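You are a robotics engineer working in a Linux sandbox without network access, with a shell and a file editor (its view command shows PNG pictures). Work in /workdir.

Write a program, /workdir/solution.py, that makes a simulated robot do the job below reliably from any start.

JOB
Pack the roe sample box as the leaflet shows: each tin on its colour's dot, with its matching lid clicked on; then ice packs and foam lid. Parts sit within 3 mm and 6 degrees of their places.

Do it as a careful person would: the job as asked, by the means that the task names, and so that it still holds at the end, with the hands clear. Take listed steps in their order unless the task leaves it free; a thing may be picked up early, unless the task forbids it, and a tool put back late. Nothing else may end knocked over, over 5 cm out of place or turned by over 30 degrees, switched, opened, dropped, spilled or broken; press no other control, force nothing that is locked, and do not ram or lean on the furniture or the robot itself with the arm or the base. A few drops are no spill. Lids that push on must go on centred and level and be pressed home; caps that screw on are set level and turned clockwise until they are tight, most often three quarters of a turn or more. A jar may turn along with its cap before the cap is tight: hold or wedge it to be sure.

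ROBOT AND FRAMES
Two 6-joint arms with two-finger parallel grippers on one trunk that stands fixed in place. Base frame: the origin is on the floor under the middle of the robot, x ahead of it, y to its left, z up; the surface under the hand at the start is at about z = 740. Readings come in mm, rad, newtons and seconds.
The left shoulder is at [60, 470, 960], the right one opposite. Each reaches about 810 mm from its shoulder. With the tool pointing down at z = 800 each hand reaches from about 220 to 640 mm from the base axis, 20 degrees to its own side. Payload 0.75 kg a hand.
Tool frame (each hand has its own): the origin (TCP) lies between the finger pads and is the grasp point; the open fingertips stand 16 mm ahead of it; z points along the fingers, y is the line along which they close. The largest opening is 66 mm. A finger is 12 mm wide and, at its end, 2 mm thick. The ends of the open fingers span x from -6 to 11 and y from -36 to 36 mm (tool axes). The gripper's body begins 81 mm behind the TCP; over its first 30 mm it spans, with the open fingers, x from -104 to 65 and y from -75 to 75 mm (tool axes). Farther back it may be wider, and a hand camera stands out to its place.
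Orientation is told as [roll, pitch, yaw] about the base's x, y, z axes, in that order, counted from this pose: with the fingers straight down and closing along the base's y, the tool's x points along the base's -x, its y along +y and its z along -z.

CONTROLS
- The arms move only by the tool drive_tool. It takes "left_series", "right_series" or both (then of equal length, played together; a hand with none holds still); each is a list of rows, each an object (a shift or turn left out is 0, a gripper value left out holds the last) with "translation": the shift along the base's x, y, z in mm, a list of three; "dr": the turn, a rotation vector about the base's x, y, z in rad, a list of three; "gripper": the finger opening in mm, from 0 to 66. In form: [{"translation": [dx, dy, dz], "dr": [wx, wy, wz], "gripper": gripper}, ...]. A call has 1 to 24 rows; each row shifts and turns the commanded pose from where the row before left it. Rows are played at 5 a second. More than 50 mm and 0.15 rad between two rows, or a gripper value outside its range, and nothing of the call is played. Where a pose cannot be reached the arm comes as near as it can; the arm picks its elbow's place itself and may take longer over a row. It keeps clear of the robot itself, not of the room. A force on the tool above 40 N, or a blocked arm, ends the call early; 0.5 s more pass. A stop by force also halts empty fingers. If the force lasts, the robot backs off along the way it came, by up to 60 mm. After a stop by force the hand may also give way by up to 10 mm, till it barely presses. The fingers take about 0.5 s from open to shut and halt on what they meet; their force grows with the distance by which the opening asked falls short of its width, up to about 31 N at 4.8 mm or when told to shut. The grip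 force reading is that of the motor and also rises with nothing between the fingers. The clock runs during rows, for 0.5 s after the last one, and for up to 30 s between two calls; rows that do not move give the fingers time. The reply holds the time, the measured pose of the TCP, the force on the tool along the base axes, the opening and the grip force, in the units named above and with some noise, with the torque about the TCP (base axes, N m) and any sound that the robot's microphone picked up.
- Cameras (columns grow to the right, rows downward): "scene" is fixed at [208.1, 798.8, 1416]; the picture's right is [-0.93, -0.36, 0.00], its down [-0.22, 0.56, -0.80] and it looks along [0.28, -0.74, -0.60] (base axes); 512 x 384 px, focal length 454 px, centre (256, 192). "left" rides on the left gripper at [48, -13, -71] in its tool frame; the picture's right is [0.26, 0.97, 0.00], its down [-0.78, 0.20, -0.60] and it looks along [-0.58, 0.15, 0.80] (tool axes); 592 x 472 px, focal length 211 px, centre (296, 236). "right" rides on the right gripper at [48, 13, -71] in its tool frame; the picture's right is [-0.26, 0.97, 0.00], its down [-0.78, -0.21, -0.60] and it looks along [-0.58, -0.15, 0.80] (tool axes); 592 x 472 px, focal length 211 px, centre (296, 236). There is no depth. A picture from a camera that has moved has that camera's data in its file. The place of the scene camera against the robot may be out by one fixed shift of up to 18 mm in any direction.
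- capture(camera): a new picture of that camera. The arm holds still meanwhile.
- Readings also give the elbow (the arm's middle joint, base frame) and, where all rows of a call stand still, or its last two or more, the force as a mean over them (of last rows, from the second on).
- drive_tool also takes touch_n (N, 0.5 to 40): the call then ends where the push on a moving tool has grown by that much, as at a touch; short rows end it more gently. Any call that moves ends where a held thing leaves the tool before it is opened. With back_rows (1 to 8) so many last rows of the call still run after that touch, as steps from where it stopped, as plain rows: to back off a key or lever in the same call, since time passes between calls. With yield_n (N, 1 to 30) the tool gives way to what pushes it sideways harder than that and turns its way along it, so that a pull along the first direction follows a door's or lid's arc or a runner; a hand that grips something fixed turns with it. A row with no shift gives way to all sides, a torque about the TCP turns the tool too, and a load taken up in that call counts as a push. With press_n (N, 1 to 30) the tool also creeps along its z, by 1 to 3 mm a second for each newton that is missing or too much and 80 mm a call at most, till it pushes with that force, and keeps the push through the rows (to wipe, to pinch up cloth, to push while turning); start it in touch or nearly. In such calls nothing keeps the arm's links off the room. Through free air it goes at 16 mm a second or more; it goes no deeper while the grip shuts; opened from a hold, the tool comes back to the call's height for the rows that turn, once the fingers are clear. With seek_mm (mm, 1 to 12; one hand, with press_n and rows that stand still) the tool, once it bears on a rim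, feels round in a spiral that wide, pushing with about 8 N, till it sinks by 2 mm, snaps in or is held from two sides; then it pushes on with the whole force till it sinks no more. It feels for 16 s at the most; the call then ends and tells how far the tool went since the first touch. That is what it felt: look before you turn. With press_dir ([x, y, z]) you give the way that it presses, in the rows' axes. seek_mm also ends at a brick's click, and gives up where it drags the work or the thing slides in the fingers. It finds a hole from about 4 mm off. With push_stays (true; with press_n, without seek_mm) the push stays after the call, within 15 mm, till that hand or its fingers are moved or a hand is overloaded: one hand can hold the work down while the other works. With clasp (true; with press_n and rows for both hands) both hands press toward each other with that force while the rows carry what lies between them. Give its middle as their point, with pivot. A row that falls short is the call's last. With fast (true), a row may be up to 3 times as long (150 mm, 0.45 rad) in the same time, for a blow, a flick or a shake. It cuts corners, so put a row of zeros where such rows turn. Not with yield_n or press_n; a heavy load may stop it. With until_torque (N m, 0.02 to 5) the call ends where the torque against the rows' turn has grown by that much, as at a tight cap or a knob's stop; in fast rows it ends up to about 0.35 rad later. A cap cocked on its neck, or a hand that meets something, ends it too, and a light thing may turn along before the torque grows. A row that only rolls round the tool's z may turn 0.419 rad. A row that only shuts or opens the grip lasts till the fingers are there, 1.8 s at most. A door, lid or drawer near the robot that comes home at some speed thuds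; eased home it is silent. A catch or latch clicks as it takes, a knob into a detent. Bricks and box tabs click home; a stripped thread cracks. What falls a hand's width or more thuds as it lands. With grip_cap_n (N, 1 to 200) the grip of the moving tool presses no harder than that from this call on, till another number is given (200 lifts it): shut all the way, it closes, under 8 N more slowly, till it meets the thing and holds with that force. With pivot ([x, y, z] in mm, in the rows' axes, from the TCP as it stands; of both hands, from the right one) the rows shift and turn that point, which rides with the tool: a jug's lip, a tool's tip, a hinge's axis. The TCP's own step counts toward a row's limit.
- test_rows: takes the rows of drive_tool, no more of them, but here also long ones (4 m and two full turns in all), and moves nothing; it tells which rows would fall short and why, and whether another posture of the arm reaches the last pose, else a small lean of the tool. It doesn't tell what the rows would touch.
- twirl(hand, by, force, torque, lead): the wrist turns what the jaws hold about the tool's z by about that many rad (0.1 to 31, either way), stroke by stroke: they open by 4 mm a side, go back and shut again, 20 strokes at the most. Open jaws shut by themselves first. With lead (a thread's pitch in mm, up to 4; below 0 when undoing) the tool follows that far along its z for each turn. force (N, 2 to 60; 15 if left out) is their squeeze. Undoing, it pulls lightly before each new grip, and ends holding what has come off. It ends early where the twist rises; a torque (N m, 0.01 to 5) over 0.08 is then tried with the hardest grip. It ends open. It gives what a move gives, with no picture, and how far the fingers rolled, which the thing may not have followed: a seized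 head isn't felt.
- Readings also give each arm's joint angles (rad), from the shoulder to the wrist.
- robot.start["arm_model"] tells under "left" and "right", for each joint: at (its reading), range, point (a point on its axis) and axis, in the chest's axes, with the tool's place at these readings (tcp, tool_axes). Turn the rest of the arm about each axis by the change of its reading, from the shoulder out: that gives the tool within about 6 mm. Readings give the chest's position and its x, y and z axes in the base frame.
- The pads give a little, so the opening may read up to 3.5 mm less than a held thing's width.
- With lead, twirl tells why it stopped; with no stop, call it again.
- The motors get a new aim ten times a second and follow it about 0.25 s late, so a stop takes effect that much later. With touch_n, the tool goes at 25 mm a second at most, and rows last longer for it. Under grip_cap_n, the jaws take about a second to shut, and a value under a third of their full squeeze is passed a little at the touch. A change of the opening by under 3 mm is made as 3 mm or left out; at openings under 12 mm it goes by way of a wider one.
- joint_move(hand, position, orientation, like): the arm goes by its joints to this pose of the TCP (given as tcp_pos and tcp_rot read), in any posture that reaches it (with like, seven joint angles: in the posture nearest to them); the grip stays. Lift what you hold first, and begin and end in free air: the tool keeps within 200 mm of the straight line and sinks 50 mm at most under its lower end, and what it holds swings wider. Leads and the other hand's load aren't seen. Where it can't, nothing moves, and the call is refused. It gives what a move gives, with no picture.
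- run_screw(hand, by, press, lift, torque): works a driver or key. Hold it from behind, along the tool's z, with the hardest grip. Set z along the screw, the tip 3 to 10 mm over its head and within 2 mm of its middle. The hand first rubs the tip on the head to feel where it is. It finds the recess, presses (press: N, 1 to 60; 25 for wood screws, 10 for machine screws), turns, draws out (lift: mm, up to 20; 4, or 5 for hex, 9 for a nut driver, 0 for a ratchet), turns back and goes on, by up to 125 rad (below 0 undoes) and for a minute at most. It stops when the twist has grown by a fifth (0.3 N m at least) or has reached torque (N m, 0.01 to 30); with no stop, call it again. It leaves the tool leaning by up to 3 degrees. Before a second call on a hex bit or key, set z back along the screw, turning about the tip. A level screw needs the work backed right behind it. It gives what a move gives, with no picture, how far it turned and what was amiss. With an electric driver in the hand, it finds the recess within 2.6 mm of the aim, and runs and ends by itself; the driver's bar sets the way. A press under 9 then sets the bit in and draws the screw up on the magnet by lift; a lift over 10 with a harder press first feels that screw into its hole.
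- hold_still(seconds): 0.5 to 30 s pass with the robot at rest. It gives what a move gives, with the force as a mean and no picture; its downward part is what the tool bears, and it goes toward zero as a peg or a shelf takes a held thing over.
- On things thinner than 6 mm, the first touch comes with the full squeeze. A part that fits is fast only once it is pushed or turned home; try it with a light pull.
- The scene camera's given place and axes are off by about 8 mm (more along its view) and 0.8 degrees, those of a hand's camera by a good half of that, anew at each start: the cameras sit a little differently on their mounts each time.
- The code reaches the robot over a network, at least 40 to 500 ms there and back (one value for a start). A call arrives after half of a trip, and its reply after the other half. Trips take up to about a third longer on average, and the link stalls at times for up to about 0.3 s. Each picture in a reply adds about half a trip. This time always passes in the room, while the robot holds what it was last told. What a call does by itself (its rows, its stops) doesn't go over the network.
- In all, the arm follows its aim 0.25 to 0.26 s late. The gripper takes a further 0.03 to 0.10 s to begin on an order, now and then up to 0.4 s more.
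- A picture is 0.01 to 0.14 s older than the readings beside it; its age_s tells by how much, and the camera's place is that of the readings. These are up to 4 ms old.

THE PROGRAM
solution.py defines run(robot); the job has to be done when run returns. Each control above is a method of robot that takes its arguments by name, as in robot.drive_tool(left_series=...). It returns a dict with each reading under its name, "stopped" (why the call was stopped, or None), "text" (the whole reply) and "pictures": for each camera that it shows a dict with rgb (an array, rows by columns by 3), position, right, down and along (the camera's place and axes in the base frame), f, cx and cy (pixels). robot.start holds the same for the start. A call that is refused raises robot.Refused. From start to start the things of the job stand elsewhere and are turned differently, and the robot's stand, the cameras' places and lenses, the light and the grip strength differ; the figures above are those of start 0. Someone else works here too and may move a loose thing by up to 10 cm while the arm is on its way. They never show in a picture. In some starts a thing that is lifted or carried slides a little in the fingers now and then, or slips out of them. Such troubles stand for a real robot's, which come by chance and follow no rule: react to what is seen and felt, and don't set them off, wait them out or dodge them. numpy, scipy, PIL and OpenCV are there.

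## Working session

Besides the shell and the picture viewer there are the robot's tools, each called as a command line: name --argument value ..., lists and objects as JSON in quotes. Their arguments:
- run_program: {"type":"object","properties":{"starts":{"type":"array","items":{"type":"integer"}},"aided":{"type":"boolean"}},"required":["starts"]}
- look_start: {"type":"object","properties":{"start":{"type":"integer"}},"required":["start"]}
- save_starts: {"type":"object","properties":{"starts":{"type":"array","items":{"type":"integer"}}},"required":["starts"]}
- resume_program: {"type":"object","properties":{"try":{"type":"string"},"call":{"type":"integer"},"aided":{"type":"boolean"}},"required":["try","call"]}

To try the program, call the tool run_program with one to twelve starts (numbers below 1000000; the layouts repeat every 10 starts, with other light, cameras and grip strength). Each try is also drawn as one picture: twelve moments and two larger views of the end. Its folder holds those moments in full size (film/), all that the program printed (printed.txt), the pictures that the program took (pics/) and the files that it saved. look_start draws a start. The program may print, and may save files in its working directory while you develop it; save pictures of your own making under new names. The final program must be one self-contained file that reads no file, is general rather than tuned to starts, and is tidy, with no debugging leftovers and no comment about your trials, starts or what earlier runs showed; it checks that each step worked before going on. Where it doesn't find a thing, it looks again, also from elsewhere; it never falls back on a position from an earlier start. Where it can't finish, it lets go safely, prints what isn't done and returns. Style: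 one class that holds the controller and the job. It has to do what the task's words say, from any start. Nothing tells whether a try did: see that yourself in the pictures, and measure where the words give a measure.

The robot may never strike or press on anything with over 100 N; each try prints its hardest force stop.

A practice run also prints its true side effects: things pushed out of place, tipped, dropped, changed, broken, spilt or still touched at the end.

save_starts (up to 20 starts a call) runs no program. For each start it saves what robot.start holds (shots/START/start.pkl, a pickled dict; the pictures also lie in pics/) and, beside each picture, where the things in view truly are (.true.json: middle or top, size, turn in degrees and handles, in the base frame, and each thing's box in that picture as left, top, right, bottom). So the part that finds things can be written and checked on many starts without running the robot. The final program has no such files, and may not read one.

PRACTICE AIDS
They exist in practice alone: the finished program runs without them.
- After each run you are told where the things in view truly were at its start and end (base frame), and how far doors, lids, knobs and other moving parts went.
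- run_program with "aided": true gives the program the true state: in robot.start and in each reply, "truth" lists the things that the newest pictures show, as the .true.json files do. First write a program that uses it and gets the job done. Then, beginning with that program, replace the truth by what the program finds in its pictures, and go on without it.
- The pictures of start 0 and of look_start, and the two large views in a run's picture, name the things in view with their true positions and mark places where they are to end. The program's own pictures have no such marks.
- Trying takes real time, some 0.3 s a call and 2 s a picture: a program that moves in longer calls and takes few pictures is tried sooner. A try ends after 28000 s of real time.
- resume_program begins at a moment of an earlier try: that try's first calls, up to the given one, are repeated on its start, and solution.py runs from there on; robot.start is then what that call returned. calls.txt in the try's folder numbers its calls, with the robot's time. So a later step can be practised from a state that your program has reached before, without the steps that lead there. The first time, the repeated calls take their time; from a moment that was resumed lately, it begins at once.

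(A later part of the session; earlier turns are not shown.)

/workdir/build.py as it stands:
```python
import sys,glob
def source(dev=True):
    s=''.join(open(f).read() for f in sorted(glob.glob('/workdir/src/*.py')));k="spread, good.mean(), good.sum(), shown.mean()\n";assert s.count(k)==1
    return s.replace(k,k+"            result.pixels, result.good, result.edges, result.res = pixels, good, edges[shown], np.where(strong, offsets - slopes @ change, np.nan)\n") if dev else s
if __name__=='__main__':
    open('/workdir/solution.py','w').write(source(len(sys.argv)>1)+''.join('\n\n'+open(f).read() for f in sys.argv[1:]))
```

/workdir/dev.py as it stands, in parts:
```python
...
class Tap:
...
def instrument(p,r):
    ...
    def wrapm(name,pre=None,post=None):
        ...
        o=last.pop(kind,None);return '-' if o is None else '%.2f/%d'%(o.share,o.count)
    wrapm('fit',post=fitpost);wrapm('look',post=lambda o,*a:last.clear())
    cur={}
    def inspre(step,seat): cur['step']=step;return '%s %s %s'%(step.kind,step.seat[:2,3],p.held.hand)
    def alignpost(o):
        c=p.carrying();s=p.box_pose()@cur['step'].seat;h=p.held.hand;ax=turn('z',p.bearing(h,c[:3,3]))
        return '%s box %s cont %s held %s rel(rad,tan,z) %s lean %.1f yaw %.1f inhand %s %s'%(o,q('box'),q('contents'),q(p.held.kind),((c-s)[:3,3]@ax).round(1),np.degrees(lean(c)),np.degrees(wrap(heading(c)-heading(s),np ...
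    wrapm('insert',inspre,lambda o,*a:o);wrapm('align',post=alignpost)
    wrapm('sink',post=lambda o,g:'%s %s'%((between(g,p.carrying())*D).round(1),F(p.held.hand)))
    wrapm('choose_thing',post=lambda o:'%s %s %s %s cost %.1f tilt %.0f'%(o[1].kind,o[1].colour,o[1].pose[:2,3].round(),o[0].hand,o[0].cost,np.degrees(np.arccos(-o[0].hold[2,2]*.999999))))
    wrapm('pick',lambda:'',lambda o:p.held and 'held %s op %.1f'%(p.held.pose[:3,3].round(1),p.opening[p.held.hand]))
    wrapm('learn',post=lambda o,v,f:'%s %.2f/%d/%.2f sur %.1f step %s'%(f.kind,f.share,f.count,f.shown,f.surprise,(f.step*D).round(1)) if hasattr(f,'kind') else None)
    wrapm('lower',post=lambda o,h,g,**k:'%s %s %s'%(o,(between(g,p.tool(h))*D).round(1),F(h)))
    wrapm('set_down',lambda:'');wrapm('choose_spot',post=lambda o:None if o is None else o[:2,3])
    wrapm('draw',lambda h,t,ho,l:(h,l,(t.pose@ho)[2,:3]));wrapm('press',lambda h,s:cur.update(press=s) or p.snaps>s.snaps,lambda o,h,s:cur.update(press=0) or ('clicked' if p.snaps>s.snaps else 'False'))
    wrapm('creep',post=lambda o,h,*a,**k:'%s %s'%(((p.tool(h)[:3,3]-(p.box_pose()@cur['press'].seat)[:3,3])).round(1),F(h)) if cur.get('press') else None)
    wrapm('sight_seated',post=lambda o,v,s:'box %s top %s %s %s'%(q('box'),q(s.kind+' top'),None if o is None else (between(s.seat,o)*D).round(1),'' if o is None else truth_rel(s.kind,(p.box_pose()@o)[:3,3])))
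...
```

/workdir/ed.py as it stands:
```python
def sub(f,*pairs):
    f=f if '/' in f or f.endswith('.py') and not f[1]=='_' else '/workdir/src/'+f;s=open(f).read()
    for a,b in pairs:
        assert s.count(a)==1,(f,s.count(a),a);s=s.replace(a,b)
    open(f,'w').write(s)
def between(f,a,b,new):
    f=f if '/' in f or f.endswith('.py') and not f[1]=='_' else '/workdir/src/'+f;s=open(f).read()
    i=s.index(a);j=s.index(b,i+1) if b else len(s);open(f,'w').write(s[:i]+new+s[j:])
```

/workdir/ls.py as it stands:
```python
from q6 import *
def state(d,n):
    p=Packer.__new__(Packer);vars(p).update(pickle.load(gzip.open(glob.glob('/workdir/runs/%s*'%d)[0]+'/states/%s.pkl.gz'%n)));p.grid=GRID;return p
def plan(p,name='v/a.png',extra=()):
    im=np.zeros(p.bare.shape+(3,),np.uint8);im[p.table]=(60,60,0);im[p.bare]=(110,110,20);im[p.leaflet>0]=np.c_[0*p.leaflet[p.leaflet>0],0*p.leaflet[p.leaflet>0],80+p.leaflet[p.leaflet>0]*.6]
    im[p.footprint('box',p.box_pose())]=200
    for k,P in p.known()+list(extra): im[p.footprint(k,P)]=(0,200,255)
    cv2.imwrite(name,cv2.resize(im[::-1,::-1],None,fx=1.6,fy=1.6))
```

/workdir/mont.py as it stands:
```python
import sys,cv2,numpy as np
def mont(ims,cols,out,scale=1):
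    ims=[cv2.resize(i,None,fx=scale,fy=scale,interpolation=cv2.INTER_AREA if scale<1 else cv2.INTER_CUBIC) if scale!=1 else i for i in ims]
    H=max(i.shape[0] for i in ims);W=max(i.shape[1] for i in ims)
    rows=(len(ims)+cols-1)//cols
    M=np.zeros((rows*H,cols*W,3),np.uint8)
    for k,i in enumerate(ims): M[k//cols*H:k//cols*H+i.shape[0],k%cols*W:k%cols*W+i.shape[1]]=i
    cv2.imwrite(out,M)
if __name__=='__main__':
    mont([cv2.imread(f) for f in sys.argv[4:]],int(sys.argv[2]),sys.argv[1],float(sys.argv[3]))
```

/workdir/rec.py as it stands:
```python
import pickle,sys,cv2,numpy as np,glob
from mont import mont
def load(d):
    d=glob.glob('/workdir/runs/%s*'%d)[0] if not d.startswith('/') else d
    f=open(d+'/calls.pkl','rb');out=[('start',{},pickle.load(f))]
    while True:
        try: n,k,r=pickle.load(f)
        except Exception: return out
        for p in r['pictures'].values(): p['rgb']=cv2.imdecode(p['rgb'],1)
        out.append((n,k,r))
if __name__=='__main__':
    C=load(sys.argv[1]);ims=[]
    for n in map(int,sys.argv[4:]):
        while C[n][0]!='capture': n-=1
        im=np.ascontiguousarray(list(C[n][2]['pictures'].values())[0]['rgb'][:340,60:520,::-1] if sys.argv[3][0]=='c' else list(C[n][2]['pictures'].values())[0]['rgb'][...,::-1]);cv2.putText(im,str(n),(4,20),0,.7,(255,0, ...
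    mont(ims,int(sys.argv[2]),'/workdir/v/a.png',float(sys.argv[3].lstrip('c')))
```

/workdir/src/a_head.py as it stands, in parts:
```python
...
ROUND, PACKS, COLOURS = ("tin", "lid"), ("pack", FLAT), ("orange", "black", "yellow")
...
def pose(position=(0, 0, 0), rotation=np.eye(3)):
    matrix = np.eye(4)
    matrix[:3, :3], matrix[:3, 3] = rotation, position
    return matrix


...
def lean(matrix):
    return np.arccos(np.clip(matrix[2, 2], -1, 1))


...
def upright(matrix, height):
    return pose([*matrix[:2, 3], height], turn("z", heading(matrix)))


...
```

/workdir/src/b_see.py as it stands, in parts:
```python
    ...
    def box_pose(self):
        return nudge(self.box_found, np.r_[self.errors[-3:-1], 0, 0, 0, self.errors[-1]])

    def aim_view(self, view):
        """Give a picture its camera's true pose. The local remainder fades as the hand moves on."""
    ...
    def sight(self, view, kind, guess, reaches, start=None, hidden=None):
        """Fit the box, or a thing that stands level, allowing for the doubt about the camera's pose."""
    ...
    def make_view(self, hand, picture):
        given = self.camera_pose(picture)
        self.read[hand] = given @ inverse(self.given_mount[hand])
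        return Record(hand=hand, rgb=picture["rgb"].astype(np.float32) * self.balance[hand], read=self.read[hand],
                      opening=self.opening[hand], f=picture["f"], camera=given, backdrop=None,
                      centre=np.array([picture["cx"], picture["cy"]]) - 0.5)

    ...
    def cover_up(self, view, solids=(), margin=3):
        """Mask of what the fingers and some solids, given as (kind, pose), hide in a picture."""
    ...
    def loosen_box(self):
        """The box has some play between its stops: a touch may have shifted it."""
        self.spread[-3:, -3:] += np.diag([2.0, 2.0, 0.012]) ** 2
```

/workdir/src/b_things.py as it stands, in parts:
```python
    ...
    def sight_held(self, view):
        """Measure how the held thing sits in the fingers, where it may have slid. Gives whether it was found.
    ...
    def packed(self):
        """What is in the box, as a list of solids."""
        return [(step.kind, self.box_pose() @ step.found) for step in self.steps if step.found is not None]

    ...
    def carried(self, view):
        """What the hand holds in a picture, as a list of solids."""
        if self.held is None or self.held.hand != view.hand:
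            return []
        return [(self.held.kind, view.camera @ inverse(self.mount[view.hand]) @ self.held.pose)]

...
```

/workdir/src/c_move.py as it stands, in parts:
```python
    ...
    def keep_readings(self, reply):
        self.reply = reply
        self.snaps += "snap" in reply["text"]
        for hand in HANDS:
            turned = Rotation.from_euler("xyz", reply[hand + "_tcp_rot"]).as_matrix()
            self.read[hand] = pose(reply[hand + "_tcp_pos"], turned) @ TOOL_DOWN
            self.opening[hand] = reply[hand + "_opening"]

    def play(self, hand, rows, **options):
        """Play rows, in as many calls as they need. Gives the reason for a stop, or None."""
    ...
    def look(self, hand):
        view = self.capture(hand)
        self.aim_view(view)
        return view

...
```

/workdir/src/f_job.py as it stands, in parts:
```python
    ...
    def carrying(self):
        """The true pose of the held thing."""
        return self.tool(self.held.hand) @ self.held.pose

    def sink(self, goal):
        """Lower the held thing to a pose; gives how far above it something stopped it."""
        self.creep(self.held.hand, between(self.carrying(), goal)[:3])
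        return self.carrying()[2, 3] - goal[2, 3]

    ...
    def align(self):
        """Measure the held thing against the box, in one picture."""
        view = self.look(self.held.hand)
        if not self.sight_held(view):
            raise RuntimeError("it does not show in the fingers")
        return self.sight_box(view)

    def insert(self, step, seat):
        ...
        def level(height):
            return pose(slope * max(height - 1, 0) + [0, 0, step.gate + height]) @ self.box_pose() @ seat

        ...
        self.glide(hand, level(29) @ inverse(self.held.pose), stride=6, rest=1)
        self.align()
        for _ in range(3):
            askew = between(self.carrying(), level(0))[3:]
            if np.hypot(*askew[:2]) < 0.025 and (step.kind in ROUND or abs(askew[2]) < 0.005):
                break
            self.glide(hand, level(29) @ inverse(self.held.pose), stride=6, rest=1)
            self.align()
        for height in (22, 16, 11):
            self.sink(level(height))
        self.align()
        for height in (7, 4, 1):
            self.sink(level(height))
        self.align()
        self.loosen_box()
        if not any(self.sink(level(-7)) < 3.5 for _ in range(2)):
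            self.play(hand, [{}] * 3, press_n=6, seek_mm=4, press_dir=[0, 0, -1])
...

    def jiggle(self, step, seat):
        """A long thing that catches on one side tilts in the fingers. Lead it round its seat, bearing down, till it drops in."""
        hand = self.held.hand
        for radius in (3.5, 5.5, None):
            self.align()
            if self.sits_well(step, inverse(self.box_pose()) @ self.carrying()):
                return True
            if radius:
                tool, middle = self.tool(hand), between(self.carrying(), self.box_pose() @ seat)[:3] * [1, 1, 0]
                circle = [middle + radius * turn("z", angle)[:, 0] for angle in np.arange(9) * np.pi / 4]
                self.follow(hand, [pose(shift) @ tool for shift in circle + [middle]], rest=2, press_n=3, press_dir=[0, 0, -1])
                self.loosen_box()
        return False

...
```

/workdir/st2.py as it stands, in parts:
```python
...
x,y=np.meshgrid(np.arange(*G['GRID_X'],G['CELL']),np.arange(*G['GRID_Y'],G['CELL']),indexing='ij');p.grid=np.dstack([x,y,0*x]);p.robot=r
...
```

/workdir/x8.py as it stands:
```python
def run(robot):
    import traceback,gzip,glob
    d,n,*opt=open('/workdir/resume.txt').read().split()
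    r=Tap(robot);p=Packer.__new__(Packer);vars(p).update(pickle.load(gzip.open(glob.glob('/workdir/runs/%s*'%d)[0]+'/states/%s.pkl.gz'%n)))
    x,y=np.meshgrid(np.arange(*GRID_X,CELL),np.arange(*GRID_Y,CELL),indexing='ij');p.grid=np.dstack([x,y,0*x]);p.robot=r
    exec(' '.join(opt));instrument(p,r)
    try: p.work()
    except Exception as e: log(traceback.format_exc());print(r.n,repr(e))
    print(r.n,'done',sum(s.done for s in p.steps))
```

```bash
cd /workdir && export OMP_NUM_THREADS=1 && python3 st2.py 040 032_start105 443 293 | tail -1 | cut -c100-; cat > /tmp/e.py <<'E'
from ls import *
import rec,copy
for d,s,n in (('040',290,292),('032_start105',455,458),('032_start105',471,474)):
    C=rec.load(d);p=state(d,s);h=p.held.hand;p.keep_readings(C[n-1][2]);v=p.make_view(h,C[n][2]['pictures'][h]);p.aim_view(v);print(d,p.sight_held(v))
    hand=p.carried(v)
    for kind,solids in (('contents',hand+[x for x in p.packed() if x[0] not in ROUND]),('box',hand+p.packed())):
        hid=p.cover_up(v,solids);B=p.box_pose()
        for reaches in ((10,7,4,3,2,1.5),(24,16,10,7,4,3,2,1.5)):
            f=p.sight(v,kind,B,reaches,None,hid);print(' ',kind,reaches[0],'%.2f/%d sur %.1f'%(f.share,f.count,f.surprise),(f.step*[1,1,1,57,57,57]).round(1),np.sqrt(np.diag(f.prior))[:3])
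        F=[p.sight(v,kind,B,(10,7,4,3,2,1.5),pose(9*np.array(sh))@B,hid) for sh in product((-1,0,1),repeat=3)];f=max(F,key=lambda o:o.count)
        print(' ',kind,'multi','%.2f/%d sur %.1f'%(f.share,f.count,f.surprise),(f.step*[1,1,1,57,57,57]).round(1),sum(o.share>.6 for o in F))
E
PYTHONPATH=/workdir:$PYTHONPATH python3 /tmp/e.py
```

```text
22, 233, 251, 253, 255, 264, 278, 290]
040 True
  contents 10 0.26/35 sur 2.3 [ 0.5 -5.8  0.7 -0.   0.1 -0. ] [2.7  2.63 1.33]
  contents 24 0.25/31 sur 2.9 [ 5.7 -2.5  2.3 -0.1  0.1  0.1] [2.7  2.63 1.33]
  contents multi 0.31/38 sur 3.3 [ 7.5 -1.9  1.9 -0.   0.1  0.3] 0
  box 10 0.26/38 sur 1.9 [-0.7  3.7  0.1 -0.   0.   0.9] [2.61 2.53 1.13]
  box 24 0.27/39 sur 1.9 [-0.7  3.6  0.2 -0.   0.   0.9] [2.61 2.53 1.13]
  box multi 0.28/53 sur 4.9 [-9.5 -8.1 -1.4 -0.   0.1 -0.2] 0
032_start105 True
  contents 10 0.38/13 sur 0.7 [ 0.2  0.9 -0.1 -0.1  0.1 -0. ] [1.61 1.7  1.31]
  contents 24 0.33/12 sur 0.6 [-0.  -0.4  0.3  0.1 -0.   0. ] [1.61 1.7  1.31]
  contents multi 0.41/16 sur 1.0 [ 1.5 -0.4  0.6 -0.  -0.  -0.1] 0
  box 10 0.15/59 sur 2.4 [-0.9 -2.7 -1.9 -0.2  0.1 -0.1] [1.45 1.56 1.11]
  box 24 0.21/84 sur 3.3 [ 0.4 -4.9 -0.8 -0.3  0.1 -0. ] [1.45 1.56 1.11]
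  box multi 0.38/162 sur 11.8 [ -8.8 -12.6  -8.2  -0.9   0.9  -0.1] 0
032_start105 True
  contents 10 0.32/11 sur 0.5 [ 0.4  0.8  0.5  0.1 -0.  -0.1] [2.66 2.73 1.41]
  contents 24 0.31/11 sur 0.6 [ 0.9 -1.3 -0.1 -0.   0.  -0.1] [2.66 2.73 1.41]
  contents multi 0.53/18 sur 0.5 [ 1.2 -0.1  0.1 -0.  -0.  -0.1] 0
  box 10 0.15/57 sur 2.0 [ 0.3 -3.8 -0.8 -0.3  0.1 -0.8] [2.57 2.64 1.23]
  box 24 0.20/77 sur 2.3 [ 1.9 -5.  -0.9 -0.3  0.1 -0. ] [2.57 2.64 1.23]
  box multi 0.43/186 sur 7.2 [ -9.4 -13.3  -2.8  -0.9   0.4  -0.5] 0
```

```bash
cd /workdir && export OMP_NUM_THREADS=1 && cat > /tmp/e2.py <<'E'
from ed import *
between('f_job.py','        for height in (22, 16, 11):','    def jiggle','''        seen = step.kind == "cover"
        for heights in ((22, 16, 11), (7, 4, 1)):
            for height in heights:
                self.sink(level(height))
            seen |= self.align()
        if not seen or step.kind in ROUND and lean(self.carrying()) > 0.065:
            return False
        self.loosen_box()
        return self.enter_seat(step, level(-7)) and (step.kind in ROUND or self.jiggle(step, seat))

    def enter_seat(self, step, inside):
        """Go on to a pose 7 mm inside a seat, and then down to its floor. Gives whether the held thing got there.

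        A lid that has caught on its tin's rim is not pushed on, for it would wedge.
        """
        if not any(self.sink(inside) < 3.5 for _ in range(2)) and step.kind != "lid":
            self.play(self.held.hand, [{}] * 3, press_n=6, seek_mm=4, press_dir=[0, 0, -1])
        if self.carrying()[2, 3] > inside[2, 3] + 3.5:
            return False
        if step.kind == "lid" and self.sight_held(self.look(self.held.hand)) and lean(self.carrying()) > 0.1:
            return False
        down = any(self.sink(upright(self.carrying(), inside[2, 3] + 6.5 - step.gate)) < 3.5 for _ in range(3))
        return down or step.kind not in ROUND

''')
sub('/workdir/dev.py',("wrapm('sink',post","wrapm('enter_seat',post=lambda o,s,i:'%s lean %.1f'%(o,np.degrees(lean(p.carrying()))))\n    wrapm('sink',post"))
E
PYTHONPATH=/workdir:$PYTHONPATH python3 /tmp/e2.py; sed -n '/def insert/,/def jiggle/p' src/f_job.py; echo "040 233" > resume.txt;  python3 build.py dev.py x8.py
```

```text
    def insert(self, step, seat):
        """Lower the held thing into its seat, given in the box's frame. Gives whether it went in.

        The way down is a slope on which no joint turns back, so that friction doesn't spoil the last small steps.
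        """
        hand, place = self.held.hand, self.box_pose() @ seat
        axes = turn("z", self.bearing(hand, place[:3, 3]))
        wrist, forearm = self.links(hand, self.joints_for(hand, place @ inverse(self.held.pose)))[4]
        by_shoulder, by_elbow = (-arm[2] / np.hypot(*arm[:2]) for arm in (wrist - self.shoulder[hand], forearm[:, 0]))
        side = np.copysign(0.3, axes[:, 1] @ (self.box_pose() - place)[:3, 3])
        slope = axes @ [min(0.7 * by_shoulder + 0.3 * by_elbow, 0.3), side, 0]

        def level(height):
            return pose(slope * max(height - 1, 0) + [0, 0, step.gate + height]) @ self.box_pose() @ seat

        self.travel(hand, level(48) @ inverse(self.held.pose))
        self.align()
        self.glide(hand, level(29) @ inverse(self.held.pose), stride=6, rest=1)
        self.align()
        for _ in range(3):
            askew = between(self.carrying(), level(0))[3:]
            if np.hypot(*askew[:2]) < 0.025 and (step.kind in ROUND or abs(askew[2]) < 0.005):
                break
            self.glide(hand, level(29) @ inverse(self.held.pose), stride=6, rest=1)
            self.align()
        seen = step.kind == "cover"
        for heights in ((22, 16, 11), (7, 4, 1)):
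            for height in heights:
                self.sink(level(height))
            seen |= self.align()
        if not seen or step.kind in ROUND and lean(self.carrying()) > 0.065:
            return False
        self.loosen_box()
        return self.enter_seat(step, level(-7)) and (step.kind in ROUND or self.jiggle(step, seat))

    def enter_seat(self, step, inside):
        """Go on to a pose 7 mm inside a seat, and then down to its floor. Gives whether the held thing got there.

        A lid that has caught on its tin's rim is not pushed on, for it would wedge.
        """
        if not any(self.sink(inside) < 3.5 for _ in range(2)) and step.kind != "lid":
            self.play(self.held.hand, [{}] * 3, press_n=6, seek_mm=4, press_dir=[0, 0, -1])
        if self.carrying()[2, 3] > inside[2, 3] + 3.5:
            return False
        if step.kind == "lid" and self.sight_held(self.look(self.held.hand)) and lean(self.carrying()) > 0.1:
            return False
        down = any(self.sink(upright(self.carrying(), inside[2, 3] + 6.5 - step.gate)) < 3.5 for _ in range(3))
        return down or step.kind not in ROUND

    def jiggle(self, step, seat):
```

```bash
cd /workdir && ls && cat resume.txt && wc -l src/*.py && cat x8.py && cat build.py
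```

```text
base.py
build.py
c1.py
c10.py
c11.py
c2.py
c3.py
c4.py
c5.py
c6.py
c7.py
c8.py
c9.py
cl.py
dev.py
e1.py
e2.py
e3.py
e4.py
ed.py
f1.py
f2.py
f3.py
f4.py
f5.py
f6.py
f7.py
f8.py
f9.py
g1.py
g2.py
g3.py
g4.py
g5.py
geo.py
h1.py
h2.py
jf.py
keep
log.txt
ls.py
mont.py
o2.py
off.py
pics
ps.py
q1.py
q10.py
q2.py
q3.py
q4.py
q5.py
q6.py
q7.py
q8.py
q9.py
rec.py
resume.txt
runs
s1.py
s2.py
shots
sl.py
slip.py
sm.py
solution.py
src
st.py
st2.py
start0
sv.py
t1.py
t2.py
t3.py
t4.py
t5.py
t6.py
t7.py
t8.py
t9.py
tr.py
truth.py
u1.py
u10.py
u11.py
u2.py
u3.py
u4.py
u5.py
u6.py
u7.py
u8.py
u9.py
v
w1.py
w2.py
w3.py
w4.py
w5.py
x1.py
x10.py
x11.py
x12.py
x2.py
x3.py
x4.py
x4b.py
x5.py
x6.py
x7.py
x8.py
x9.py
040 233
   152 src/a_head.py
    20 src/a_init.py
   407 src/b_see.py
   211 src/b_things.py
   171 src/c_move.py
   213 src/d_plan.py
    74 src/e_survey.py
   304 src/f_job.py
   224 src/g_lost.py
    54 src/h_work.py
  1830 total
def run(robot):
    import traceback,gzip,glob
    d,n,*opt=open('/workdir/resume.txt').read().split()
    r=Tap(robot);p=Packer.__new__(Packer);vars(p).update(pickle.load(gzip.open(glob.glob('/workdir/runs/%s*'%d)[0]+'/states/%s.pkl.gz'%n)))
    x,y=np.meshgrid(np.arange(*GRID_X,CELL),np.arange(*GRID_Y,CELL),indexing='ij');p.grid=np.dstack([x,y,0*x]);p.robot=r
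    exec(' '.join(opt));instrument(p,r)
    try: p.work()
    except Exception as e: log(traceback.format_exc());print(r.n,repr(e))
    print(r.n,'done',sum(s.done for s in p.steps))
import sys,glob
def source(dev=True):
    s=''.join(open(f).read() for f in sorted(glob.glob('/workdir/src/*.py')));k="spread, good.mean(), good.sum(), shown.mean()\n";assert s.count(k)==1
    return s.replace(k,k+"            result.pixels, result.good, result.edges, result.res = pixels, good, edges[shown], np.where(strong, offsets - slopes @ change, np.nan)\n") if dev else s
if __name__=='__main__':
    open('/workdir/solution.py','w').write(source(len(sys.argv)>1)+''.join('\n\n'+open(f).read() for f in sys.argv[1:]))
```

resume_program --try "040_start105" --call 676 --aided true

```text
start 105: the program ran to its end; ended at 1183 s after 90 calls; force stops 0; side effects: rb box broken; picture: runs/043_start105/film.png
truly, at the start (base frame, mm): orange roe tin middle [554.0, 190.0, 757.0], turned -128.0 degrees; orange roe tin middle [552.0, 105.0, 757.0], turned 6.0 degrees; black roe tin middle [715.0, 213.0, 757.0], turned 118.0 degrees; black roe tin middle [633.0, 108.0, 757.0], turned -57.0 degrees; yellow roe tin middle [638.0, 297.0, 757.0], turned -99.0 degrees; yellow roe tin middle [553.0, 304.0, 757.0], turned -24.0 degrees; small ice pack middle [318.0, -94.0, 760.0], turned -83.0 degrees; small ice pack middle [397.0, -162.0, 760.0], turned 93.0 degrees; foam box lid middle [510.0, -538.0, 762.0], turned 159.0 degrees; orange tin lid middle [338.0, 179.0, 746.0], turned 107.0 degrees; orange tin lid middle [458.0, 73.0, 746.0], turned -51.0 degrees; black tin lid middle [446.0, 325.0, 746.0], turned 176.0 degrees; black tin lid middle [333.0, 31.0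, 746.0], turned -32.0 degrees; yellow tin lid middle [355.0, 309.0, 746.0], turned -107.0 degrees; yellow tin lid middle [443.0, 161.0, 746.0], turned -14.0 degrees; foam sample box middle [545.0, -150.0, 771.0], turned -90.0 degrees
truly, at the end (base frame, mm): orange roe tin middle [510.0, -79.0, 770.0], turned -47.0 degrees; orange roe tin middle [579.0, -78.0, 770.0], turned -7.0 degrees; black roe tin middle [400.0, -25.0, 757.0], turned 103.0 degrees; black roe tin middle [371.0, 27.0, 757.0], turned -64.0 degrees; yellow roe tin middle [580.0, -219.0, 770.0], turned -36.0 degrees; yellow roe tin middle [511.0, -220.0, 770.0], turned 50.0 degrees; small ice pack middle [318.0, -94.0, 760.0], turned -83.0 degrees; small ice pack middle [391.0, -162.0, 760.0], turned 99.0 degrees; foam box lid middle [510.0, -538.0, 762.0], turned 159.0 degrees; orange tin lid middle [338.0, 179.0, 746.0], turned 107.0 degrees; orange tin lid middle [458.0, 73.0, 746.0], turned -51.0 degrees; black tin lid middle [446.0, 325.0, 746.0], turned 176.0 degrees; black tin lid middle [324.0, 37.0, 746.0], turned -23.0 degrees; yellow tin lid middle [355.0, 309.0, 746.0], turned -107.0 degrees; yellow tin lid middle [443.0, 161.0, 746.0], turned -14.0 degrees; foam sample box middle [544.0, -149.0, 769.0], turned -90.0 degrees
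Not packed: orange tin lid, orange tin lid, black tin lid, yellow tin lid, yellow tin lid, ice pack, ice pack, foam lid (it fell where it can't be taken)
90 done 7
```

```bash
cd /workdir && ls runs | tail -5; ls runs/043_start105; tail -5 runs/043_start105/calls.txt | cut -c1-200; wc -l runs/040_start105/calls.txt; cut -c1-220 runs/043_start105/log.txt | head -60
```

```text
039_start102
040_start105
041_start105
042_start105
043_start105
calls.pkl
calls.txt
film
film.png
fits.pkl
log.txt
lost_11.pkl.gz
lost_7.pkl.gz
lost_84.pkl.gz
lost_89.pkl.gz
pics
printed.txt
solution.py
762 1166.4 s drive_tool
763 1166.5 s capture
764 1168.6 s drive_tool
765 1168.7 s capture
766 1182.7 s drive_tool
1145 runs/040_start105/calls.txt
0 insert lid [-70.  35.] right
1 insert RAISED RuntimeError('it slipped out of the fingers')
1 recover RuntimeError('it slipped out of the fingers')
1 lose ('lid', array([615., -98., 845.]))
2 look_round [614.56 -98.08 844.62]
7 spot_lost ('lid', 'orange', 2)
7   spot_lost lid merit 62 at [571. -75. 768.] inbox [-71.  34.  28.] lean 135 true ([458.0, 73.0, 746.0], 0)
7 look_round [573.07 -78.74 772.1 ]
11 spot_lost ('lid', 'orange', 4)
11   spot_lost lid merit 177 at [571. -74. 767.] inbox [-72.  34.  27.] lean 137 true ([458.0, 73.0, 746.0], 0)
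75   scour [335. 180. 740.]
75 look_round [335. 180. 740.]
84 spot_lost ('lid', 'orange', 8)
84   spot_lost lid merit 162 at [571. -74. 767.] inbox [-72.  33.  27.] lean 133 true ([458.0, 73.0, 746.0], 0)
84 look_round [571.5  -78.6  771.13]
89 spot_lost ('lid', 'orange', 10)
89   spot_lost lid merit 162 at [ 574. -219.  767.] inbox [72. 36. 27.] lean 143 true ([458.0, 73.0, 746.0], 0)
```

View /workdir/runs/043_start105/film.png

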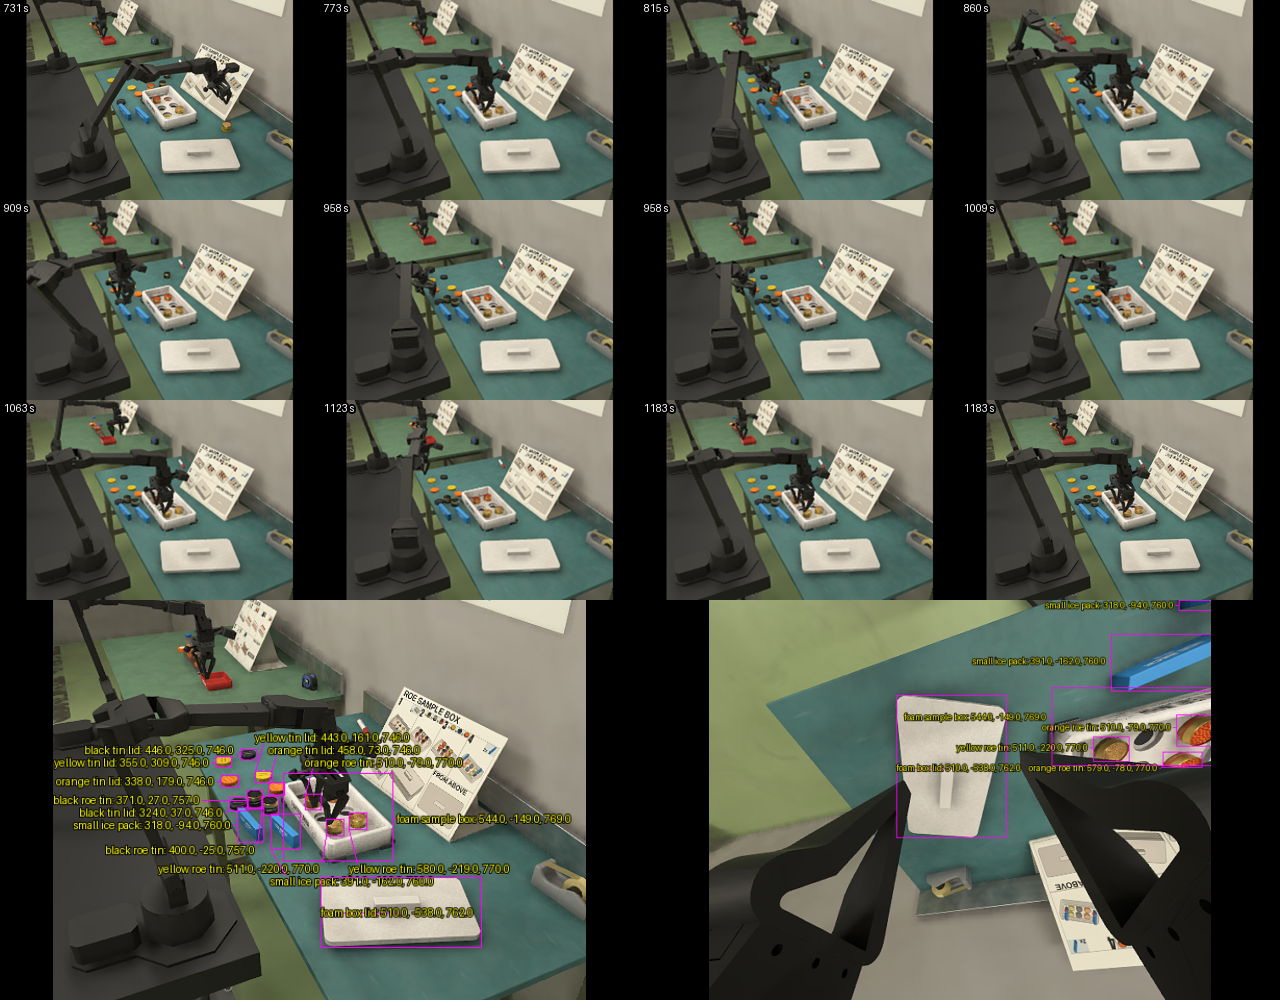

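```bash
cd /workdir && for r in 040 041 042 043; do echo == $r; ls runs/${r}_start105 | tr '\n' ' '; echo; cat runs/${r}_start105/printed.txt | cut -c1-200 | tail -3; wc -l < runs/${r}_start105/calls.txt; done; sed -n '440,446p;672,680p' runs/040_start105/calls.txt; echo; sed -n '440,446p;672,680p' runs/043_start105/calls.txt; cut -c1-160 runs/040_start105/log.txt | head -70
```

```text
== 040
calls.pkl calls.txt film film.png fits.pkl log.txt pics printed.txt solution.py states 
Not packed: orange tin lid, ice pack, ice pack, foam lid (none was found within reach)
702 done 11
1145
== 041
calls.pkl calls.txt film film.png fits.pkl log.txt pics printed.txt solution.py 
40 pressed [('roe tin', [566.0, -52.0, 784.0], 88)] 1
47 seat it does not show in its seat lean 0 [0. 0. 0.] [('roe tin', [566.0, -52.0, 784.0], 88)] 1
59 pressed [('roe tin', [566.0, -52.0, 784.0], 88)] 1
753
== 042
calls.pkl calls.txt film film.png log.txt pics printed.txt solution.py 
5 True [-1.7  2.2  3.7] lean 14 [('roe tin', [577.0, -81.0, 771.0], 0), ('tin lid', [580.0, -80.0, 789.0], 17)] 1 [14.2, 11.7, 2.9] None
7 True [ 0.  -1.   5.3] lean 13 [('roe tin', [576.0, -82.0, 771.0], 0), ('tin lid', [578.0, -82.0, 789.0], 14)] 1 [15.3, 12.4, 2.9] None
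9 True [ 2.8 -6.9 17.9] lean 12 [('roe tin', [574.0, -84.0, 777.0], 19), ('tin lid', [572.0, -85.0, 801.0], 12)] 1 [12.3, 11.3, -5.5] None
703
== 043
calls.pkl calls.txt film film.png fits.pkl log.txt lost_11.pkl.gz lost_7.pkl.gz lost_84.pkl.gz lost_89.pkl.gz pics printed.txt solution.py 
Not packed: orange tin lid, orange tin lid, black tin lid, yellow tin lid, yellow tin lid, ice pack, ice pack, foam lid (it fell where it can't be taken)
90 done 7
766
440 729.7 s drive_tool
441 729.7 s capture
442 731.0 s drive_tool
443 731.0 s capture
444 733.2 s drive_tool
445 735.2 s drive_tool
446 739.5 s joint_move
672 1028.7 s drive_tool
673 1028.8 s capture
674 1030.1 s drive_tool
675 1031.1 s drive_tool
676 1032.8 s drive_tool
677 1037.2 s drive_tool
678 1037.3 s capture
679 1039.0 s drive_tool
680 1039.0 s capture

440 729.7 s drive_tool
441 729.7 s capture
442 731.0 s drive_tool
443 731.0 s capture
444 733.2 s drive_tool
445 735.2 s drive_tool
446 739.5 s joint_move
672 1026.3 s drive_tool
673 1026.4 s capture
674 1027.8 s drive_tool
675 1028.5 s drive_tool
676 1029.9 s drive_tool
677 1034.4 s drive_tool
678 1036.2 s drive_tool
679 1038.6 s drive_tool
680 1039.9 s drive_tool
0 pick 
0   choose_thing tin yellow [ 706. -424.] right cost 3.1 tilt 25
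0 approach right hold 25 op 66 cost 3.1
3 approach RAISED RuntimeError('the wrist flipped over')
3 pick RAISED RuntimeError('the wrist flipped over')
3 recover RuntimeError('the wrist flipped over')
3 pick 
3   choose_thing tin yellow [ 706. -424.] right cost 3.1 tilt 25
3 approach right hold 25 op 66 cost 3.1
7   learn tin 0.57/68/1.00 sur 2.9 step [28.6  2.1 -4.7  0.   0.3 -0.1]
9   learn tin 0.79/93/1.00 sur 0.6 step [-0.9 -0.   1.   0.1 -0.1 -0.2]
11   learn tin 0.72/85/1.00 sur 0.9 step [-0.4  0.   1.1  0.1 -0.2  0.3]
13   lower True [-0.3 -0.8 -0.7  0.   0.6 -0.7] F[-23.  -4.   4.] op65.8  
14   pick held [11.2  0.  34.4] op 44.8
14 insert tin [ 70. -35.] right
17   align True box 0.96/382 cont 0.82/28 held 0.82/75 rel(rad,tan,z) [12.2 10.8 62.8] lean 1.9 yaw 89.6 inhand [ 9.7 -0.  34.6] est-true [ 0.1 -0.6  0.8]
19   align True box 0.90/298 cont 0.70/19 held 0.78/73 rel(rad,tan,z) [ 7.9  7.2 41.4] lean 0.1 yaw -90.0 inhand [ 9.7  0.  34.6] est-true [-0.6  0.1  0.4]
20   sink [-0.8 -0.5  0.2  0.  -0.   0.1] F[0. 2. 4.] op44.8  
21   sink [-0.3  0.   0.9 -0.  -0.1  0. ] F[1. 1. 4.] op44.8  
22   sink [ 0.3 -0.4 -0.1 -0.1 -0.1 -0.1] F[2. 1. 4.] op44.8  
23   align True box 0.92/214 cont 0.86/37 held 0.85/78 rel(rad,tan,z) [ 2.7  2.8 23.3] lean 1.6 yaw 89.9 inhand [10.2  0.1 34.3] est-true [-0.9 -0.3  0.3]
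24   sink [ 0.4 -0.3 -0.6 -0.3  1.5 -0.2] F[2. 1. 4.] op44.8  
25   sink [-0.5 -0.3 -0.  -0.3  1.5 -0.1] F[1. 2. 4.] op44.8  
26   sink [-0.3  0.3 -0.3 -0.4  1.5 -0.1] F[-0.  2.  4.] op44.8  
27   align True box 0.83/149 cont 0.90/45 held 0.86/79 rel(rad,tan,z) [ 0.   0.3 13.2] lean 1.8 yaw 89.9 inhand [10.3 -0.1 34.1] est-true [-0.9  0.2  0.2]
28   sink [-0.7 -0.2  0.9 -0.5  1.6 -0.3] F[2. 2. 4.] op44.8  
29   sink [ 0.1  0.3  1.  -0.6  1.6 -0.2] F[-2.  1.  8.] op44.8  
29   insert True
32   sight_seated box 0.90/256 top 0.88/69 [ 0.3  0.6  0.5 -0.1 -0.2 -0. ] est-true [-0.  -0.5  0.5]
32 pick 
32   choose_thing tin orange [542. 108.] left cost 12.9 tilt 20
32 approach left hold 20 op 66 cost 12.9
36   learn tin 0.84/99/1.00 sur 0.9 step [ 0.5  0.1 -0.9  0.1  0.3 -0.1]
38   learn tin 0.82/97/1.00 sur 0.8 step [ 0.3  0.3 -0.5  0.2  0.2 -0.8]
40   learn tin 0.81/95/1.00 sur 0.4 step [ 0.1 -0.3 -0.4  0.   0.1  0.2]
43   lower True [-0.2 -0.  -0.1 -0.3 -0.  -0.6] F[ 2. -1.  4.] op65.5  
44   pick held [ 7.9  0.  35.6] op 44.8
44 set_down 
44   choose_spot [390.   0.]
49   sink [-0.9  0.2 -0.6  0.2 -0.1 -0. ] F[-1.  0.  4.] op44.8  
50   sink [-0.9  0.2  1.7  0.2 -0.1 -0. ] F[-2.  3.  5.] op44.8  
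51   sink [ 0.9 -2.5  5.3 -0.3 -0.5 -0.2] F[-7. 10. 12.] op44.8  
54 pick 
54   choose_thing tin orange [391.  -3.] right cost 2.9 tilt 30
54 approach right hold 30 op 66 cost 2.9
58   learn tin 0.85/101/1.00 sur 0.4 step [-0.3  0.1  0.  -0.1  0.1  0.2]
60   learn tin 0.77/91/1.00 sur 0.1 step [ 0.1  0.3  0.  -0.   0.  -0. ]
62   learn tin 0.76/90/1.00 sur 0.2 step [-0.3 -0.1  0.1 -0.   0.1 -0.1]
64   lower True [ 0.  -1.1 -1.2 -0.4  0.3 -0.3] F[-6. -9.  5.] op65.8  
65   pick held [10.4  0.  34.1] op 44.8
65 insert tin [-70.  35.] right
68   align True box 0.96/223 cont 0.00/0 held 0.85/78 rel(rad,tan,z) [  7.6 -10.   60.4] lean 0.2 yaw -59.7 inhand [11.2  0.2 32.4] est-true [-1.2 -0.3  0.4]
70   align True box 0.95/205 cont 0.00/0 held 0.90/82 rel(rad,tan,z) [ 3.7 -9.7 40.1] lean 0.5 yaw -59.9 inhand [11.3  0.1 32.3] est-true [-0.6 -0.4  0.1]
71   sink [-1.8 -0.2 -1.  -0.5 -0.4 -0. ] F[2. 2. 4.] op44.8  
72   sink [ 0.3 -1.   1.1 -0.5 -0.4 -0.1] F[2. 0. 3.] op44.8  
73   sink [ 0.8 -0.5 -0.9 -0.5 -0.4 -0.1] F[2. 2. 3.] op44.8  
74   align True box 0.78/135 cont 1.00/19 held 0.87/79 rel(rad,tan,z) [ 2.3 -3.6 22.7] lean 0.7 yaw -60.1 inhand [11.5  0.1 32.1] est-true [-1.3 -0.3  0.7]
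75   sink [-0.9 -1.  -1.7 -0.8 -0.2 -0.1] F[3. 3. 3.] op44.8  
76   sink [-1.  -0.8 -0.6 -0.9 -0.1 -0.2] F[-5. -4.  4.] op44.8  
77   sink [-1.5 -0.7 -0.2 -1.  -0.  -0.2] F[-7. -7.  4.] op44.8  
78   align True box 0.73/97 cont 0.72/18 held 0.88/80 rel(rad,tan,z) [-1.2  0.8 13.1] lean 1.1 yaw -60.1 inhand [11.6 -0.  32. ] est-true [-0.7 -1.   1.1]
79   sink [-1.6 -0.8 -2.3 -1.3  0.2 -0.1] F[-10. -10.   4.] op44.8  
80   sink [ 0.1  0.4  0.8 -1.1  0.1 -0. ] F[-12.  -9.   4.] op44.8  
80   insert True
83   sight_seated box 0.89/149 top 0.87/68 [-1.   0.5 -0.4  0.1  0.4 -0. ] est-true [ 0.3  0.1 -0.4]
83 pick 
83   choose_thing tin black [627. 111.] left cost 14.6 tilt 30
83 approach left hold 30 op 66 cost 14.6
87   learn tin 0.83/99/1.00 sur 1.1 step [-2.6  0.9 -1.   0.   0.4  0.8]
89   learn tin 0.87/103/1.00 sur 0.5 step [ 0.6 -0.1 -0.5 -0.   0.2 -0.1]
```

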